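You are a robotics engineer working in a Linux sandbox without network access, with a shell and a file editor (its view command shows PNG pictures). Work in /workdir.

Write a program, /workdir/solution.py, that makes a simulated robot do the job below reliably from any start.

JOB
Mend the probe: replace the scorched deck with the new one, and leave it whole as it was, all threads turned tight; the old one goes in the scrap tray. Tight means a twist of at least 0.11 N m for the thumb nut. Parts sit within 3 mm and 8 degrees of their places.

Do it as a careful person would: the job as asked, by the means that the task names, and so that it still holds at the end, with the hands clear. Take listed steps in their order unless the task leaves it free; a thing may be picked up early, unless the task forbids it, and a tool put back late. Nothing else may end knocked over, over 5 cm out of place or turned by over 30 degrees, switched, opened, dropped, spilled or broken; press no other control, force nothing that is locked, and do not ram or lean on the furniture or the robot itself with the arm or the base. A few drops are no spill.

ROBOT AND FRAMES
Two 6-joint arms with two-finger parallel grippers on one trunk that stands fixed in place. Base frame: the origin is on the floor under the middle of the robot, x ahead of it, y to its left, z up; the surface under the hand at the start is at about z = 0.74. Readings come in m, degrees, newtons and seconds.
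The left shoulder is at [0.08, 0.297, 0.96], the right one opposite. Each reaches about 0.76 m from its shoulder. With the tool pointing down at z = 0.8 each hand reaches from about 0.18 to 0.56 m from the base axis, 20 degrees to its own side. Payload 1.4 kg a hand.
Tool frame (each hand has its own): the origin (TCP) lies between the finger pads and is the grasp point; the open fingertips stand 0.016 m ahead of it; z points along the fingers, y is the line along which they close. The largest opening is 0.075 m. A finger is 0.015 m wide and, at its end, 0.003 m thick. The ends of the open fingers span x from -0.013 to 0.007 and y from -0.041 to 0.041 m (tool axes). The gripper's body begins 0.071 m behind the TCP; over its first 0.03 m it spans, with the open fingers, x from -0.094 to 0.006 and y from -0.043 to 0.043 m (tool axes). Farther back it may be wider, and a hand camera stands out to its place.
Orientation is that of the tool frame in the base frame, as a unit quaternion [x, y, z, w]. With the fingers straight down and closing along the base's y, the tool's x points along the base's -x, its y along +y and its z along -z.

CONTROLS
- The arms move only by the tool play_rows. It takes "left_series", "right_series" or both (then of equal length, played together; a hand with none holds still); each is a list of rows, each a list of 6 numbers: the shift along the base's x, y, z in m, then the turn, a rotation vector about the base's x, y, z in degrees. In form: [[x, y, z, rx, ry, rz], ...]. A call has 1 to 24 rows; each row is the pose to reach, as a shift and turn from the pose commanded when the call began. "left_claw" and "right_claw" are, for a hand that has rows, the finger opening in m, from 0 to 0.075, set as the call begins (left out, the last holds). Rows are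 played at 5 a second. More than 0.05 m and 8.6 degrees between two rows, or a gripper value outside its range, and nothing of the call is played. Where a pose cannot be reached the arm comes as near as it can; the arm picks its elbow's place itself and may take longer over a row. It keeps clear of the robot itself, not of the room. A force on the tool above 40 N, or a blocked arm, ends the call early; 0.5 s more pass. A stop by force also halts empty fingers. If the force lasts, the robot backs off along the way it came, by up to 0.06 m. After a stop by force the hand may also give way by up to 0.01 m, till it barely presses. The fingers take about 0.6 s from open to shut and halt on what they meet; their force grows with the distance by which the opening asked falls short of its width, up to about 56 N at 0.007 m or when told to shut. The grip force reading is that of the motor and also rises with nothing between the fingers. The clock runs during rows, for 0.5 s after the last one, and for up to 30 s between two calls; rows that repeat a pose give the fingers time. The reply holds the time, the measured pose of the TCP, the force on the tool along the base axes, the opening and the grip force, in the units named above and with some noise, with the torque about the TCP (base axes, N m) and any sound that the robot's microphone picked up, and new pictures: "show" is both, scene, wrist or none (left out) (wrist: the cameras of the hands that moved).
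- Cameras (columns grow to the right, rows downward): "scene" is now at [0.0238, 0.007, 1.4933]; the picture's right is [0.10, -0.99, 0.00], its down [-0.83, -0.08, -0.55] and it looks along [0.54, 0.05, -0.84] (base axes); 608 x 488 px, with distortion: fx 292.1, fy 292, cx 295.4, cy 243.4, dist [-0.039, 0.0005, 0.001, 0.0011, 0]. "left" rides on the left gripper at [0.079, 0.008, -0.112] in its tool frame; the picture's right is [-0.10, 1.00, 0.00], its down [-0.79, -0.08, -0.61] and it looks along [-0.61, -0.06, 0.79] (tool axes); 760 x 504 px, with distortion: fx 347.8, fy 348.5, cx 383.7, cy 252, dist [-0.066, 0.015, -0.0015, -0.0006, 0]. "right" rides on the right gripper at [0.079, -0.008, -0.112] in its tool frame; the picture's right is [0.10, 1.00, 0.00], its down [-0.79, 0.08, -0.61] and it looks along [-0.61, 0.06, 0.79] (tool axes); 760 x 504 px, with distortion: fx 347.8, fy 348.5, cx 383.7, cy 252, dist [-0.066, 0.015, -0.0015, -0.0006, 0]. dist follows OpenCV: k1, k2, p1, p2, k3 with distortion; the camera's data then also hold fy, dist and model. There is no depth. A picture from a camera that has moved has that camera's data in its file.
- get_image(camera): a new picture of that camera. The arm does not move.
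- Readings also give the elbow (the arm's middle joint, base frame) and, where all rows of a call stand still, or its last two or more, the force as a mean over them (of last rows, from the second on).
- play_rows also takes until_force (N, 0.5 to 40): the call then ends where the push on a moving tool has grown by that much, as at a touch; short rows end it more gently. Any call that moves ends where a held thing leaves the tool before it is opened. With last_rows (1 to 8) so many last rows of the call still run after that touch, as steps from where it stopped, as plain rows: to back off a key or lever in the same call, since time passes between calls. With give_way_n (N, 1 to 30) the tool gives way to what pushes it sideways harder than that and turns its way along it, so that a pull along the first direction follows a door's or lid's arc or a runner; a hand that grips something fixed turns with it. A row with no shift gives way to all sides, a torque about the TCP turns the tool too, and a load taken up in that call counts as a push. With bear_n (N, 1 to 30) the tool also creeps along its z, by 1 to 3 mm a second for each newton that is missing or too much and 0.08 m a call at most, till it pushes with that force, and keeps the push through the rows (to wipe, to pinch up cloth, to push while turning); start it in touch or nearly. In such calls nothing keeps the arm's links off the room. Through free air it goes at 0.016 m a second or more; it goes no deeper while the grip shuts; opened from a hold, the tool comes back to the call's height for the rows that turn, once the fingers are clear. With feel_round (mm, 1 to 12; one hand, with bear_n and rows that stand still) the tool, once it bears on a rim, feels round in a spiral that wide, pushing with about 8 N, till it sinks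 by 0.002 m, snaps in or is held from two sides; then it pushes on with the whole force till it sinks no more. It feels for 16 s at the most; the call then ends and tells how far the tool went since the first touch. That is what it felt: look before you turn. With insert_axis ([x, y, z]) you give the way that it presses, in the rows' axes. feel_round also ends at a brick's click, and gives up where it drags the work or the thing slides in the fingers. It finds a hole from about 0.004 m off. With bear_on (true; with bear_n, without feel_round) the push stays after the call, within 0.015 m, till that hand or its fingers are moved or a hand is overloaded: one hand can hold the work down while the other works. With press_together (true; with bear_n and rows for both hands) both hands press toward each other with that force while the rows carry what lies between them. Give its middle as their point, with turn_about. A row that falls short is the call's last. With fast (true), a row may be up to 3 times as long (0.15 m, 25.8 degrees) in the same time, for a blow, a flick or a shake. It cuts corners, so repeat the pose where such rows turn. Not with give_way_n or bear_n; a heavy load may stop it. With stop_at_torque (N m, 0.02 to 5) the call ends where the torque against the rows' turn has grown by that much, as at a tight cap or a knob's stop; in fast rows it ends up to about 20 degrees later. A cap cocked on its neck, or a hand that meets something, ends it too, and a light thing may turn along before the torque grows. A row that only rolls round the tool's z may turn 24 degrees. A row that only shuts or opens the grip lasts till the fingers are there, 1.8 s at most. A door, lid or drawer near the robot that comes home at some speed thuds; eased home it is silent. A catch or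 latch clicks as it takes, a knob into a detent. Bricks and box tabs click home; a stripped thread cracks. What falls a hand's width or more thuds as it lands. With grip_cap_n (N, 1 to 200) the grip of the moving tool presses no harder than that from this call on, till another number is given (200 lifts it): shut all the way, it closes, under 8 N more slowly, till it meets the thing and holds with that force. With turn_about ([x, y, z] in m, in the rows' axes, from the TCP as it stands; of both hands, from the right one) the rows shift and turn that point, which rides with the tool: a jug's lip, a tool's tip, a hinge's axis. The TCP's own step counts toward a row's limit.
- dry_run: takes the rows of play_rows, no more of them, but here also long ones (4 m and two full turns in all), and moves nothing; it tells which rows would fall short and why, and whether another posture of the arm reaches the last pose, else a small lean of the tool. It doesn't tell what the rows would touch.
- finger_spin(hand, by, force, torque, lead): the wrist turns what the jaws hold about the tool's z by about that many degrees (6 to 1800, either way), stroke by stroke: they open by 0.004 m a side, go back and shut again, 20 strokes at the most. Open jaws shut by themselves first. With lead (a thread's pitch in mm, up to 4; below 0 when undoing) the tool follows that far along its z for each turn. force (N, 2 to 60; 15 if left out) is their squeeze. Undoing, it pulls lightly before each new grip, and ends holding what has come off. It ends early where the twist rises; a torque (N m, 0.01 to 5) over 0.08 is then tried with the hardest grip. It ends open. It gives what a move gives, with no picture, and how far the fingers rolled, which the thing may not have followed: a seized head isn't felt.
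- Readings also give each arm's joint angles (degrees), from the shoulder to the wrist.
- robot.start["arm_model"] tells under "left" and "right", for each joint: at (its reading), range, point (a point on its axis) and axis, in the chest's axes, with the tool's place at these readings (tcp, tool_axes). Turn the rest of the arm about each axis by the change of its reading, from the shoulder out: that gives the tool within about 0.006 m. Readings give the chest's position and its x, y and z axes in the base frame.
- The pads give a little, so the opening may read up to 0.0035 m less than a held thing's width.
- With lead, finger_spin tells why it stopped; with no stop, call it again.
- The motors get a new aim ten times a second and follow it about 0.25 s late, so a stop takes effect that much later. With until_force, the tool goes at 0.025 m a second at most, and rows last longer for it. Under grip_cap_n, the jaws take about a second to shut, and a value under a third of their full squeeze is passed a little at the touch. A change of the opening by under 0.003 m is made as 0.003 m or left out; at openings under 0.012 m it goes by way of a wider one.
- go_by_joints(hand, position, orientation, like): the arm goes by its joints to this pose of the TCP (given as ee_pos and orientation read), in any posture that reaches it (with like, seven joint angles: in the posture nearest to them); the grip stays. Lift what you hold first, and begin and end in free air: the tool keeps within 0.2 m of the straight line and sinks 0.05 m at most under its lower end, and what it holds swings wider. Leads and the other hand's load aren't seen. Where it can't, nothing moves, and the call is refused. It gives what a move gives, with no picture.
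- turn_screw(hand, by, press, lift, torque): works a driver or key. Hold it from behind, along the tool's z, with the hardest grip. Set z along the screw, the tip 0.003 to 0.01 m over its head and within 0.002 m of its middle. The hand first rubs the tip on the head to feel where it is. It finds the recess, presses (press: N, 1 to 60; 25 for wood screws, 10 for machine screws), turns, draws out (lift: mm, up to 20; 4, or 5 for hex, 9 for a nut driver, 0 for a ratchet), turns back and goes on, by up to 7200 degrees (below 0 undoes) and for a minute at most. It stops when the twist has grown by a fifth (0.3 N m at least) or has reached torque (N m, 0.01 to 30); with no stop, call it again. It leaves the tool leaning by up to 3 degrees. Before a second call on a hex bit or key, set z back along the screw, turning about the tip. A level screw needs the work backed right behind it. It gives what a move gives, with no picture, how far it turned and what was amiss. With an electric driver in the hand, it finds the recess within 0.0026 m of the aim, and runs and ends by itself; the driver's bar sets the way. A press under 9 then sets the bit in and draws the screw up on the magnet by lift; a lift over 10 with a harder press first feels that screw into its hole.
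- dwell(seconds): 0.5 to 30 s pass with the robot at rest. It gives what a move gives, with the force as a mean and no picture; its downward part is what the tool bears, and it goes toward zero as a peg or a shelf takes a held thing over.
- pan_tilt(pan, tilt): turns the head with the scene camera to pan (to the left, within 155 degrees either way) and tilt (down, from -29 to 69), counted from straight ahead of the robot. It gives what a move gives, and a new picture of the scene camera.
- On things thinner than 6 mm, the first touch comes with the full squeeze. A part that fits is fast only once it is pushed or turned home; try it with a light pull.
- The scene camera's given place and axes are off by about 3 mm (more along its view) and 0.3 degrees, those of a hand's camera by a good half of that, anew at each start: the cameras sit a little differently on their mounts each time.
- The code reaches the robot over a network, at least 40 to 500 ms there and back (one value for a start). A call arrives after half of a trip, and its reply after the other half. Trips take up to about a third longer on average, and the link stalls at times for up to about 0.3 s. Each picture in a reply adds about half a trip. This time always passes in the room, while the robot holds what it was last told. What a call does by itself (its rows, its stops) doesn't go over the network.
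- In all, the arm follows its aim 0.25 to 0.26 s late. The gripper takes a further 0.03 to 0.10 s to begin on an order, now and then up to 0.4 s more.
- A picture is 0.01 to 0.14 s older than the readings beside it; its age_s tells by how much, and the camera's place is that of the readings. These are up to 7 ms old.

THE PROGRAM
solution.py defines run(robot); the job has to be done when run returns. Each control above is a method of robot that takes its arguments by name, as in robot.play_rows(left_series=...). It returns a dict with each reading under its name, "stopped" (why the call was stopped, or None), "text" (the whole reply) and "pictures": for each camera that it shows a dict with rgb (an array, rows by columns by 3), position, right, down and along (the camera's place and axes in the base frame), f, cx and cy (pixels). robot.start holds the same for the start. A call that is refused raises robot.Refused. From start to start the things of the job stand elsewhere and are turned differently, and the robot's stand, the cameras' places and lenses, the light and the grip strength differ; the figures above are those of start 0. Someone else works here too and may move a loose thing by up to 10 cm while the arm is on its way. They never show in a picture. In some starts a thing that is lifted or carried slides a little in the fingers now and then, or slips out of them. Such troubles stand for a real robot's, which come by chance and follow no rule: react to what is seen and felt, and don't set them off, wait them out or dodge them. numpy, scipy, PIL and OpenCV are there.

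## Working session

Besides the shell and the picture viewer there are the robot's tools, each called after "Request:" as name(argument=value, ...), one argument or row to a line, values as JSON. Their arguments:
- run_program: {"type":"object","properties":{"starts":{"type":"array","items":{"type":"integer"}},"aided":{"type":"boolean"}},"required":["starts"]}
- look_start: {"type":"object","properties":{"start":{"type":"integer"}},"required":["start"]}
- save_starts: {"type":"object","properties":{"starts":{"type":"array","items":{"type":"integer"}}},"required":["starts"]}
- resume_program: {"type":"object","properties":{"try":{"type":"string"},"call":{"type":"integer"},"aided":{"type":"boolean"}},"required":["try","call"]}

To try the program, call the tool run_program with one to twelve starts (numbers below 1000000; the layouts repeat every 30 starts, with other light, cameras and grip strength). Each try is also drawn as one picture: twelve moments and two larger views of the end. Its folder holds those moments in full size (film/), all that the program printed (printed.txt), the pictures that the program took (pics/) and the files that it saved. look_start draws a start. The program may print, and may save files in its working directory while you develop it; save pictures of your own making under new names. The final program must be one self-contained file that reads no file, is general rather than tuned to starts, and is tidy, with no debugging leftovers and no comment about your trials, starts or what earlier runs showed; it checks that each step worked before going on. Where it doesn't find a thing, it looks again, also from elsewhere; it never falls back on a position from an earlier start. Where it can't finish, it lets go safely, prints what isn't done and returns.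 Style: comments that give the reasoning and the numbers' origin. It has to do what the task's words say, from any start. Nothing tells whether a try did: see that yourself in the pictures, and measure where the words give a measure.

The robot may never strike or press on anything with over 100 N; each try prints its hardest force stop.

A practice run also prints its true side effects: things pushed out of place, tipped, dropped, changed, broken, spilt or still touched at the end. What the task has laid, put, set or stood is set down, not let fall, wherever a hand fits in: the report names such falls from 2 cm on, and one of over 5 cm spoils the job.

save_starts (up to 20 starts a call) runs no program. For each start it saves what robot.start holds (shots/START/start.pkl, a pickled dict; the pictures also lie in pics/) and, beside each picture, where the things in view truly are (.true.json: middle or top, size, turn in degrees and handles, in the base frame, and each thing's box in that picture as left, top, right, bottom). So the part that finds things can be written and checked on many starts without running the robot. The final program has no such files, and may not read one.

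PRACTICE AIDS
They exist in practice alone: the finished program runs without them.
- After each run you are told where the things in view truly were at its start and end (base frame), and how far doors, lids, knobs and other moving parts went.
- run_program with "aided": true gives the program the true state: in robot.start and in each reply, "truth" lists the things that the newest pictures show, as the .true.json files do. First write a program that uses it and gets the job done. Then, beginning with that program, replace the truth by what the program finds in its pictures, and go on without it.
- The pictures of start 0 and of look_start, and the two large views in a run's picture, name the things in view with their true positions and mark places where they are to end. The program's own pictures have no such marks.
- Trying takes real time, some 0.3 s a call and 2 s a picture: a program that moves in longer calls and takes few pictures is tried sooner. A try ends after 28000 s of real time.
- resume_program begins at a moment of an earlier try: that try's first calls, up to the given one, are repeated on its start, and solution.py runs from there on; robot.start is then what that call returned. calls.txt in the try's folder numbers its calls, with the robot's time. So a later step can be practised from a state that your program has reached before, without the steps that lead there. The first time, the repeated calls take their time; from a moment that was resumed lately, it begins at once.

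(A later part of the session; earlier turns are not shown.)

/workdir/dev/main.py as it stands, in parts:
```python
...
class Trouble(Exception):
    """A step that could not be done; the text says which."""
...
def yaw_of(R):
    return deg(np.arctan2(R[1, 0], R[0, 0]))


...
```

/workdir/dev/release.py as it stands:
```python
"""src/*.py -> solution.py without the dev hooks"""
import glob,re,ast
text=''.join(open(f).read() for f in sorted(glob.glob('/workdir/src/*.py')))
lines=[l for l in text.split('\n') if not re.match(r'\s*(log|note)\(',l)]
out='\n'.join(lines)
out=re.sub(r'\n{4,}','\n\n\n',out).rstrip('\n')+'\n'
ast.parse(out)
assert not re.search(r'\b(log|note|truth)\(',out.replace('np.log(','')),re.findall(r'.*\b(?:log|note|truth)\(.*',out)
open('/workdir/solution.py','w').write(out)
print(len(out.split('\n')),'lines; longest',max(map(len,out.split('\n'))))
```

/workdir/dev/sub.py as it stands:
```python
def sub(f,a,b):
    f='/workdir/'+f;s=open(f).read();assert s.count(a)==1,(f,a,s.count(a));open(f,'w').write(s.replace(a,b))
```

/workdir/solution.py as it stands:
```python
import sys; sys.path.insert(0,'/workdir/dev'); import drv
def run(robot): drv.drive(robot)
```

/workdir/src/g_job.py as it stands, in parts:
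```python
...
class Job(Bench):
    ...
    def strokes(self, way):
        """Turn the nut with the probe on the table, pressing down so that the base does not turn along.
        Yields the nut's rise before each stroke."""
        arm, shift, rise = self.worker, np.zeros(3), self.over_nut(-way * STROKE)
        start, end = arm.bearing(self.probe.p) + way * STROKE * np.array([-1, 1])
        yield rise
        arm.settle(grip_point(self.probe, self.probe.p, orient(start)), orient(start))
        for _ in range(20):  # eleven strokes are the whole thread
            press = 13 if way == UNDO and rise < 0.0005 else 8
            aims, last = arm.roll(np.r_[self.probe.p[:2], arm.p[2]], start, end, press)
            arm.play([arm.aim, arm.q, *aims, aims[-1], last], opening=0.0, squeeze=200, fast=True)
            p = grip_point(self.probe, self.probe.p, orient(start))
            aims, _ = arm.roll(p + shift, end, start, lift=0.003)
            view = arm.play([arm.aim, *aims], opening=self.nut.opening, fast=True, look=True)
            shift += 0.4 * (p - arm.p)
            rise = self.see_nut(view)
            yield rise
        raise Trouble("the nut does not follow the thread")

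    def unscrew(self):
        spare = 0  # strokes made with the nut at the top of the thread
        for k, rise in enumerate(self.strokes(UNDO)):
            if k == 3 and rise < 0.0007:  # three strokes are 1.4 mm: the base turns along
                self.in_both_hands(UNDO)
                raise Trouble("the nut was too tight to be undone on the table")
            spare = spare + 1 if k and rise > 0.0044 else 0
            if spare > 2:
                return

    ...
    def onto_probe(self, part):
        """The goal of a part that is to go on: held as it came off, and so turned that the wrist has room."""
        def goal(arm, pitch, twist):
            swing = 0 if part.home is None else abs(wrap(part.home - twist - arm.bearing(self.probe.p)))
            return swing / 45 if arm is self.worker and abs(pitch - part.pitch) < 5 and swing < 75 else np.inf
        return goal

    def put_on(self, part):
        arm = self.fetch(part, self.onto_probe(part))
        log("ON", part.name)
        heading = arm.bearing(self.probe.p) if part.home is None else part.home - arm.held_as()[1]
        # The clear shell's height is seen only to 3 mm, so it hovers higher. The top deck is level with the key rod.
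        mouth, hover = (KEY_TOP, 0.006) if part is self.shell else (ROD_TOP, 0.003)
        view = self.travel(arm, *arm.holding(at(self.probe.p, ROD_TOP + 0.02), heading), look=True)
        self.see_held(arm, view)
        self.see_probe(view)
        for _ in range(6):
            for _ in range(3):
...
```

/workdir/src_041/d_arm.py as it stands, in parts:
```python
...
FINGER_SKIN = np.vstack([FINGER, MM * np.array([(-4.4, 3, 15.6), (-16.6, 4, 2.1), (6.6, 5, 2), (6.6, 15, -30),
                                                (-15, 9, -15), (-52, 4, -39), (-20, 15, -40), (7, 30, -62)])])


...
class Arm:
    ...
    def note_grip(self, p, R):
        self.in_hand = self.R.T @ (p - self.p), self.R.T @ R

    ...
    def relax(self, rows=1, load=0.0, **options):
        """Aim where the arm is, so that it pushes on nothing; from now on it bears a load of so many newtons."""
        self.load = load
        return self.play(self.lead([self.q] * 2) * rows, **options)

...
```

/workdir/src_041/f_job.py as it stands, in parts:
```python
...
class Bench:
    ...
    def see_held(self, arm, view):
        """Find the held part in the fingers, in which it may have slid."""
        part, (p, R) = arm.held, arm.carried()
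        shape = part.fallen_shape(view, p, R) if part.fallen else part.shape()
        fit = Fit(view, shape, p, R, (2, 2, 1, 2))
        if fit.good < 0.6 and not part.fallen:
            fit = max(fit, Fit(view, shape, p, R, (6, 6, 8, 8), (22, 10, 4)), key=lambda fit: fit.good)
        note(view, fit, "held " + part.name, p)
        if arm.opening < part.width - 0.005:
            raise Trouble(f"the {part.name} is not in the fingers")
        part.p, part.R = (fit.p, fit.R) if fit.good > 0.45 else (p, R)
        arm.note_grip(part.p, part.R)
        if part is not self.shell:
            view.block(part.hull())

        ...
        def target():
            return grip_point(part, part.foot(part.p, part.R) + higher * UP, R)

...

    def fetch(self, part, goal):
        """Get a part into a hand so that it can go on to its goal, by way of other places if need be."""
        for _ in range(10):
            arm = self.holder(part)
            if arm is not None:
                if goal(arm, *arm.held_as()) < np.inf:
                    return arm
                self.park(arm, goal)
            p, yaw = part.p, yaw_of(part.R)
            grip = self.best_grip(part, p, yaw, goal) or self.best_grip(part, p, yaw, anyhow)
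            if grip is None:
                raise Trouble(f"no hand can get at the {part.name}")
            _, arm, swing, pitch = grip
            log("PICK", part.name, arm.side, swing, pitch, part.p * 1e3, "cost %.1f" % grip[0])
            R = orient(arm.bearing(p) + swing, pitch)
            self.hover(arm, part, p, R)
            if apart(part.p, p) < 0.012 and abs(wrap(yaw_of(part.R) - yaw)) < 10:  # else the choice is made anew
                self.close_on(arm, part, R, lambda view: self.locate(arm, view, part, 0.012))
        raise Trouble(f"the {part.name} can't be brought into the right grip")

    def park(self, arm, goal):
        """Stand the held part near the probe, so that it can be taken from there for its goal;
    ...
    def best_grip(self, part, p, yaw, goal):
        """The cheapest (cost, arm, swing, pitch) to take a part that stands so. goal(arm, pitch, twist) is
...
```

View /tmp/m.png

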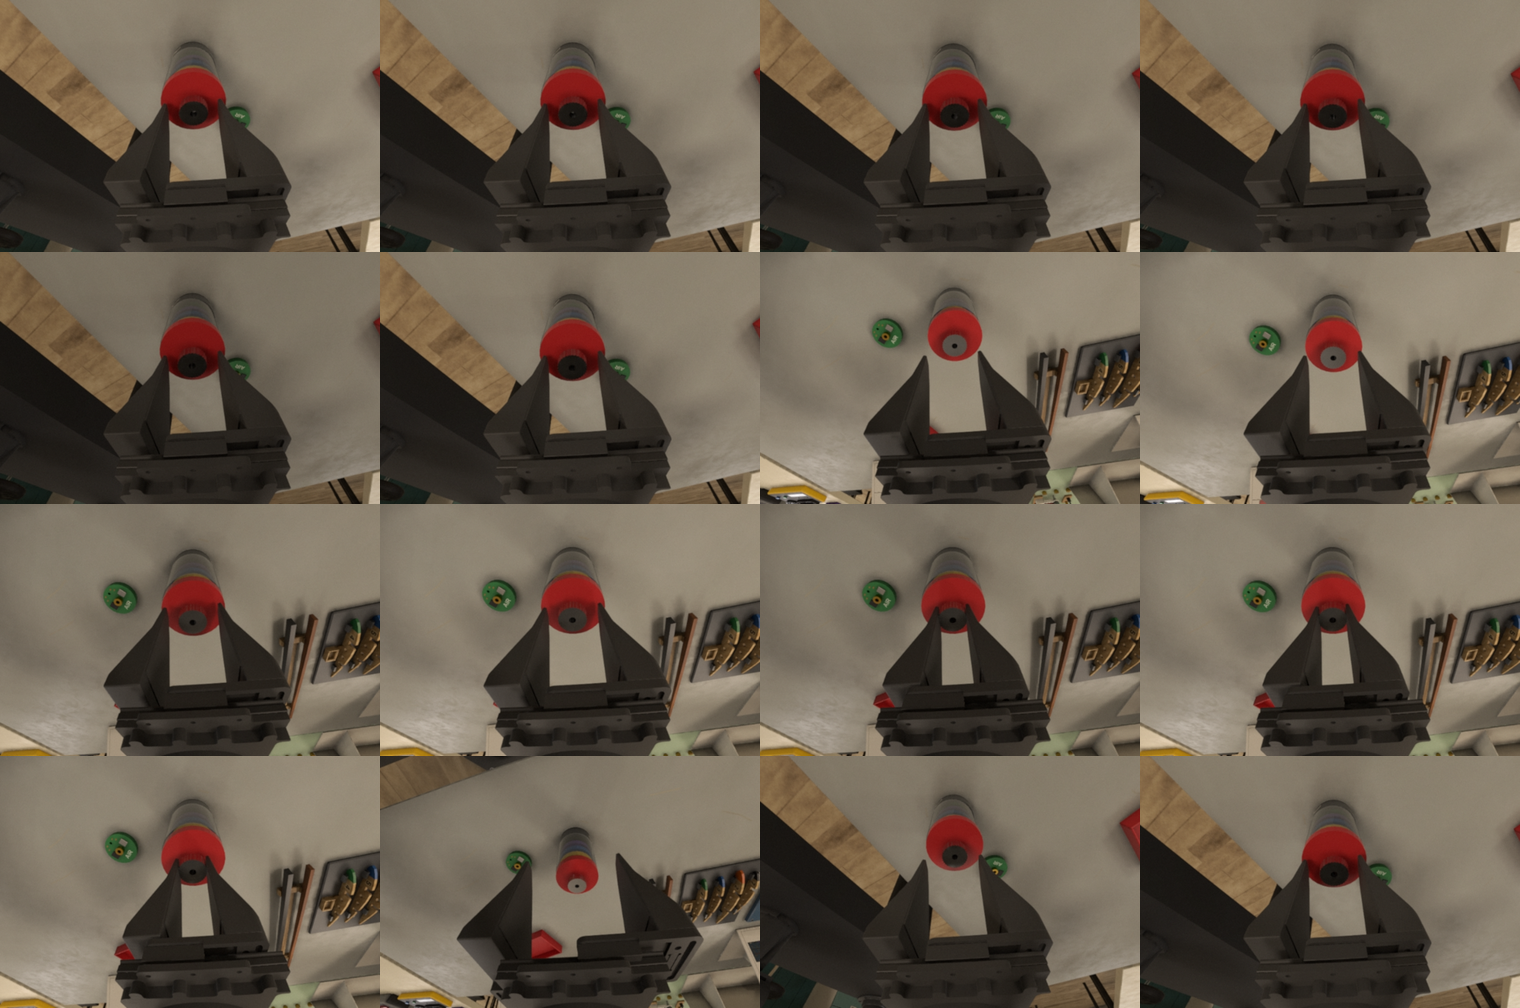

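```bash
cd /workdir && PYTHONPATH=dev python3 - <<'E'
from sub import sub
sub('src/d_arm.py', """                                                (-15, 9, -15), (-52, 4, -39), (-20, 15, -40), (7, 30, -62)])])
""", """                                                (-15, 9, -15), (-52, 4, -39), (-20, 15, -40), (7, 30, -62),
                                                (-30, 23, -55), (-60, 23, -55), (-92, 23, -55)])])
""")
sub('src/f_job.py', """                break
        arm.note_grip(part.p, part.R)
        view = arm.relax(5""", """                break
        if arm.p[2] > target()[2] + 0.008:
            arm.barred.append(arm.q)  # the next try takes another grip
            raise Trouble(f"something keeps the hand from getting down to the {part.name}")
        arm.note_grip(part.p, part.R)
        view = arm.relax(5""")
sub('src/f_job.py', '''    def fetch(self, part, goal):
        """Get a part into a hand so that it can go on to its goal, by way of other places if need be."""
''', '''    def fetch(self, part, goal, limit=np.inf):
        """Get a part into a hand so that it can go on to its goal, by way of other places if need be,
        or if the grip that the goal asks for costs more than the limit where the part stands."""
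''')
sub('src/f_job.py', """                self.park(arm, goal)
            p, yaw = part.p, yaw_of(part.R)
            grip = self.best_grip(part, p, yaw, goal) or self.best_grip(part, p, yaw, anyhow)
            if grip is None:
""", """                self.park(arm, goal)
                limit = np.inf
            p, yaw = part.p, yaw_of(part.R)
            grip = self.best_grip(part, p, yaw, goal)
            if grip is None or grip[0] > limit:
                grip = self.best_grip(part, p, yaw, anyhow)
            if grip is None:
""")
sub('src/g_job.py', """        arm = self.fetch(part, self.onto_probe(part))
        log("ON\"""", """        arm = self.fetch(part, self.onto_probe(part), 5)  # at that cost the hand clears a thing by under 10 mm
        log("ON\"""")
sub('src/g_job.py', """        spare = 0  # strokes made with the nut at the top of the thread
""", """        \"\"\"The nut is free at a rise of 5 mm, which is seen only to 1 mm. Strokes beyond that do no harm,
        so those that end near it are counted, the nearer the more, till they are enough for certain.\"\"\"
        spare = 0
""")
sub('src/g_job.py', """            spare = spare + 1 if k and rise > 0.0044 else 0
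            if spare > 2:
""", """            spare += np.clip((rise - 0.0035) / MM, 0, 1)
            if spare > 4.5:
""")
sub('src/g_job.py', "for _ in range(20):  # eleven strokes are the whole thread", "for _ in range(24):  # eleven strokes are the whole thread")
E
./dev.sh; sed -n 1,80p dev/plan.py
```

```text
"""planning-only simulator: python3 dev/plan.py MODE first last [-v]   MODE: same | random"""
import os;os.environ['OMP_NUM_THREADS']=os.environ['OPENBLAS_NUM_THREADS']='1'
import sys,time,pickle,copy,io,contextlib,collections;sys.path.insert(0,'/workdir/dev')
import importlib,numpy as np,cv2
M=importlib.import_module(os.environ.get('MAIN','main'));globals().update({k:v for k,v in vars(M).items() if not k.startswith('__')})
cv2.setNumThreads(1);np.set_printoptions(precision=3,suppress=True,linewidth=200)
BG=pickle.load(open('/workdir/dev/bg.pkl','rb'));ST=pickle.load(open('/workdir/shots/0/start.pkl','rb'))
LOG=[];M.log=lambda *a:LOG.append(' '.join(map(str,a)));M.note=M.truth=lambda *a:None
class Refused(Exception): pass
class Fake:
    start=ST;Refused=Refused
    def dwell(s,seconds): return None
Arm.find_own_camera=lambda s,v:None
_read=Arm.read
def read(s,r):
    if r is not None: _read(s,r)
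def play(s,aims,opening=None,squeeze=None,fast=False,look=False):
    s.q=s.aim=np.array(aims[-1]);s.p,s.R,s.J=s.true_pose(s.q)
    if opening is not None: s.opening=opening
    s.force=np.zeros(3);return s
Arm.read=read;Arm.play=play;Arm.lead=lambda s,path,press=0:list(path[1:]);Arm.anchor=Arm.jump=lambda s,q=0:setattr(s,'aim_known',True)
def shadow(t,eye,hull,grow):
    on=eye+(hull-eye)*((eye[2]-TABLE)/(eye[2]-hull[:,2]))[:,None]
    c=np.round((on[:,:2]-t.points[0,0,:2])/t.CELL).astype(np.int32)[:,::-1];m=np.zeros(t.map.shape,np.uint8)
    cv2.fillPoly(m,[cv2.convexHull(c)],1);return cv2.dilate(m,cv2.getStructuringElement(cv2.MORPH_ELLIPSE,(2*grow+1,)*2))>0
def remap(t,bare):
    t=copy.copy(t);bare=bare.astype(np.uint8);t.map=t.CELL*(cv2.distanceTransform(bare,cv2.DIST_L2,5)-cv2.distanceTransform(1-bare,cv2.DIST_L2,5));return t
class Sim(Job):
    def __init__(s,seed,mode):
        super().__init__(Fake());s.rng=rng=np.random.default_rng(seed);s.B=B=BG[seed%30];s.moves=0;s.events=[];s.tight=[]
        s.true={s.probe:at(B['probe']),s.new:at(B['new']),s.tray:at(B['tray'])};s.new.R=turned(B['nyaw']);s.tray.R=turned(B['tyaw'])
        t=B['table'];bare=t.map>0
        for th in s.on_table: bare|=shadow(t,B['eye'],s.hull(th),2)
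        bare=cv2.morphologyEx(bare.astype(np.uint8),cv2.MORPH_CLOSE,np.ones((5,5),np.uint8))>0;s.bare=remap(t,bare)
        if mode=='random':
            for _ in range(10000):
                s.true[s.probe]=at(B['probe']+rng.normal(0,.03,2));s.new.R,s.tray.R=turned(rng.uniform(-180,180)),turned(rng.uniform(-180,180))
                for th in (s.new,s.tray): s.true[th]=at(B['probe']+rng.uniform([-.25,-.33],[.28,.2]))
                if all(s.free(th,s.true[th]) and min(apart(s.true[th],a.shoulder) for a in s.arms)<(.55 if th is s.probe else .665) and s.true[th][0]>(.33 if th is not s.new else .28) for th in s.on_table): break
        s.yaw=rng.uniform(-180,180);s.slip=rng.choice([0,.08],p=[.65,.35]);s.person=rng.choice([0,.12],p=[.6,.4])
        s.bias={a:np.r_[rng.normal(0,.008,2),0] for a in (*s.arms,None)};s.bias[None]*=.6
    def hull(s,th):
        p,th.p=th.p,s.true[th];h=th.hull();th.p=p
        return np.vstack([h,s.true[th]+circle(.029,.112)]) if th is s.probe else h
    def free(s,th,p,gap=.025):
        pts=p+(circle(th.radius,0) if th is not s.tray else (lattice([-1,0,1],[-1,0,1],[0])*np.r_[th.HALF,0])@th.R.T)
        if (s.bare.room(pts)<.008).any(): return False
        for o in s.on_table:
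            if o is not th:
                q,o.p=o.p,s.true[o];g=o.gap(pts).min();o.p=q
                if g<gap or apart(p,s.true[o])<.05: return False
        return True
    def seen(s,arm,th): return s.true[th]+s.bias[arm]+np.r_[s.rng.normal(0,.0012+.003*abs(arm.R[2,0]) if arm else .002,2),0]
    def survey(s,things,pan=0):
        for a in s.arms: s.rest(a)
        bare=s.bare.map>0
        for th in s.on_table: bare&=~shadow(s.bare,s.B['eye'],s.hull(th),1)
        s.table=remap(s.bare,bare)
        for th in things: th.p=s.seen(None,th)
        return []
    def search(s,th): th.p=s.seen(s.worker,th);th.fallen=False
    def locate(s,arm,view,th,reach=.045,floor=0.):
        if th in s.stack: th.p=at(s.probe.p,floor);th.R=turned(s.yaw) if th.home is None else turned(th.home);return 0.
        p=s.seen(arm,th)
        if apart(p,th.p)>reach+.012: raise Lost(th)
        th.p=at(p,floor);return 0.
    def jolt(s,th,far):
        for _ in range(30):
            p=s.true[th]+turned(s.rng.uniform(0,360))@[s.rng.uniform(0,far),0,0]
            if s.free(th,p,.015) and min(apart(p,a.shoulder) for a in s.arms)<.64 and p[0]>.22: s.true[th]=p;return True
    def hover(s,arm,part,p,R):
        if part is not s.probe and s.rng.random()<s.person and s.jolt(part,.1): s.events.append('moved '+part.name);LOG.append('MOVED %s'%s.true[part])
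        super().hover(arm,part,p,R)
    def audit(s,arm,part):
        """true clearance of the hand"""
        pts=arm.p-s.bias[arm]+hand_points(arm.R,part.opening if part is not s.old else part.width+.01)
        for o in s.others(part):
            q,o.p=o.p,s.true[o];g=o.gap(pts).min();o.p=q
            if g<.003: s.tight.append('%s by %s %.0f'%(part.name,o.name,g*1e3))
    def close_on(s,arm,part,R,look,higher=0.):
```

```bash
cd /workdir && (timeout 560 python3 dev/plan.py same 0 59 > /tmp/p1.txt 2>&1 &  timeout 560 python3 dev/plan.py random 0 59 > /tmp/p2.txt 2>&1; wait); tail -n 8 /tmp/p1.txt | cut -c1-220; tail -n 8 /tmp/p2.txt | cut -c1-220; sed -n 80,140p dev/plan.py | cut -c1-220
```

```text
    def close_on(s,arm,part,R,look,higher=0.):
        for up in (.02,0):
            p=grip_point(part,part.p+higher*UP,R);arm.go(p+up*UP,R);look(arm)
        arm.go(p+.003*UP);arm.settle(grip_point(part,part.p+higher*UP,R),R,.0015);s.audit(arm,part)
        R0=arm.R;arm.R=R0@rot(rad([0,s.rng.normal(0,1),0]));arm.note_grip(part.p,part.R);arm.R=R0
        arm.held,arm.opening=part,part.width;(s.stack if part in s.stack else s.on_table).remove(part);s.moves+=1
    def see_held(s,arm,view):
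        part=arm.held;part.p,part.R=arm.carried()
        if part is not s.probe and apart(part.p,s.probe.p)>.07 and part.p[2]>TABLE+.01 and s.rng.random()<s.slip:
            s.true[part]=at(part.p)-s.bias[arm]
            if s.jolt(part,.08): arm.opening=0;s.events.append('slip '+part.name);LOG.append('SLIP %s'%s.true[part]);raise Trouble('slip')
    def set_down(s,arm,p,heading,pitch=None,opening=None):
        part=arm.held;tcp,R=arm.holding(p,heading,pitch);arm.go(tcp,R);s.audit(arm,part);s.release(arm,opening);s.on_table.append(part)
        s.true[part]=at(part.p)-s.bias[arm]+np.r_[s.rng.normal(0,.002,2),0]
        arm.play(arm.column(arm.p,arm.R,arm.p[2]+.035+.06*abs(R[2,0])));s.locate(arm,arm,part,.025,p[2]-TABLE)
    def calibrate(s):
        s.bias[s.worker]*=.4;super().calibrate()
    def see_nut(s,view): s.probe.p=s.seen(s.worker,s.probe);return 0.
    def see_probe(s,view): return 0.
    def unscrew(s):
        for sw in (-STROKE,0,STROKE): s.over_nut(sw);s.worker.go(grip_point(s.probe,s.probe.p,s.worker.R))
    screw_down=unscrew
    def take_base(s): s.helper.opening=.057
    def wring(s,a,b): s.probe.R=turned(s.rng.uniform(-180,180));return .2
    def part_hands(s): pass
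    def fell_on_rod(s,arm,part): return False
    def slide(s,height,heading,step=.005,look=False): super().slide(height,heading,step,look);return 0.
    def draw(s,name):
        im=np.where(s.table.map>0,200,90).astype(np.uint8);z=4;im=cv2.cvtColor(cv2.resize(im[::-1,::-1],None,fx=z,fy=z,interpolation=0),cv2.COLOR_GRAY2BGR)
        f=lambda p:tuple(np.round((len(s.table.map)-.5-(p[:2]-s.table.points[0,0,:2])/s.table.CELL)[::-1]*z).astype(int).tolist())
        for th in s.on_table:
            cv2.polylines(im,[cv2.convexHull(np.array([f(p) for p in th.hull()]))],True,(0,0,255),1);cv2.putText(im,th.name[:4],f(th.p+[0,.02,0]),0,.4,(255,0,0),1)
        for a in s.arms: cv2.circle(im,f(a.shoulder),6,(0,255,0),-1)
        cv2.imwrite(name,im[200:920,60:1060])
def one(args):
    seed,mode=args;LOG.clear();t0=time.process_time();J=Sim(seed,mode);res='ok';out=io.StringIO()
    with contextlib.redirect_stdout(out):
        for task,*step in J.steps():
            LOG.append('STEP '+task)
            try: J.attempt(*step)
            except Trouble as e: res='%s: %s'%(task,e);break
    tr=[l[9:] for l in out.getvalue().split('\n') if l and 'slip' not in l and 'not where' not in l]
    if '-v' in sys.argv: print('\n'.join(l for l in LOG if not l.startswith('   ')));J.draw('/workdir/pics/m.png')
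    return seed,res,J.moves,tr,J.events,J.tight,time.process_time()-t0
if __name__=='__main__':
    import multiprocessing as mp
    mode=sys.argv[1];a=[x for x in sys.argv[2:] if x!='-v'];seeds=list(map(int,a[0].split(','))) if len(a)==1 else range(int(a[0]),int(a[1]))
    with mp.Pool(2) as P: R=P.map(one,[(s,mode) for s in seeds],1)
    for seed,res,n,tr,ev,tight,t in R:
        if res!='ok': print('FAIL',seed,'L%d'%(seed%30),res,ev)
    print('ok %d of %d; grips mean %.1f max %d; cpu mean %.1f max %.0f'%(sum(r[1]=='ok' for r in R),len(R),np.mean([r[2] for r in R]),max(r[2] for r in R),np.mean([r[6] for r in R]),max(r[6] for r in R)))
    print('troubles',[(r[0],r[3][0][:40]) for r in R if r[1]=='ok' and r[3]][:25]);print('tight',[(r[0],r[5]) for r in R if r[5]][:25])
```

```bash
cd /workdir && pkill -f plan.py; time python3 dev/plan.py same 0 60 2>&1 | cut -c1-600; time python3 dev/plan.py random 0 90 2>&1 | cut -c1-600
```

```text
ok 60 of 60; grips mean 18.6 max 20; cpu mean 14.0 max 28
troubles []
tight []
Still running in the background as job /tmp/bash_jobs.1000/a3eb649f2bd7 (pid 13416).
real	7m44.894s
user	14m0.908s
sys	0m0.341s
```

```bash
cat /tmp/bash_jobs.1000/a3eb649f2bd7/stdout; cd /workdir; python3 dev/release.py && awk 'length>120' solution.py; cp solution.py dev/release_044.py; rm -rf src_044; cp -r src src_044; diff dev/release_042.py solution.py
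```

```text
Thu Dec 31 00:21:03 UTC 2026
ok 60 of 60; grips mean 18.6 max 20; cpu mean 14.0 max 28
troubles []
tight []
ok 90 of 90; grips mean 18.6 max 20; cpu mean 12.9 max 26
troubles []
tight []
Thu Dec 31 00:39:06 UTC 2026
1936 lines; longest 119
686c686,687
<                                                 (-15, 9, -15), (-52, 4, -39), (-20, 15, -40), (7, 30, -62)])])
---
>                                                 (-15, 9, -15), (-52, 4, -39), (-20, 15, -40), (7, 30, -62),
>                                                 (-30, 23, -55), (-60, 23, -55), (-92, 23, -55)])])
1216a1218,1220
>         if arm.p[2] > target()[2] + 0.008:
>             arm.barred.append(arm.q)  # the next try takes another grip
>             raise Trouble(f"something keeps the hand from getting down to the {part.name}")
1249,1250c1253,1255
<     def fetch(self, part, goal):
<         """Get a part into a hand so that it can go on to its goal, by way of other places if need be."""
---
>     def fetch(self, part, goal, limit=np.inf):
>         """Get a part into a hand so that it can go on to its goal, by way of other places if need be,
>         or if the grip that the goal asks for costs more than the limit where the part stands."""
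1256a1262
>                 limit = np.inf
1258c1264,1266
<             grip = self.best_grip(part, p, yaw, goal) or self.best_grip(part, p, yaw, anyhow)
---
>             grip = self.best_grip(part, p, yaw, goal)
>             if grip is None or grip[0] > limit:
>                 grip = self.best_grip(part, p, yaw, anyhow)
1493c1501
<         for _ in range(20):  # eleven strokes are the whole thread
---
>         for _ in range(24):  # eleven strokes are the whole thread
1506c1514,1516
<         spare = 0  # strokes made with the nut at the top of the thread
---
>         """The nut is free at a rise of 5 mm, which is seen only to 1 mm. Strokes beyond that do no harm,
>         so those that end near it are counted, the nearer the more, till they are enough for certain."""
>         spare = 0
1511,1512c1521,1522
<             spare = spare + 1 if k and rise > 0.0044 else 0
<             if spare > 2:
---
>             spare += np.clip((rise - 0.0035) / MM, 0, 1)
>             if spare > 4.5:
1700c1710
<         arm = self.fetch(part, self.onto_probe(part))
---
>         arm = self.fetch(part, self.onto_probe(part), 5)  # at that cost the hand clears a thing by under 10 mm
```

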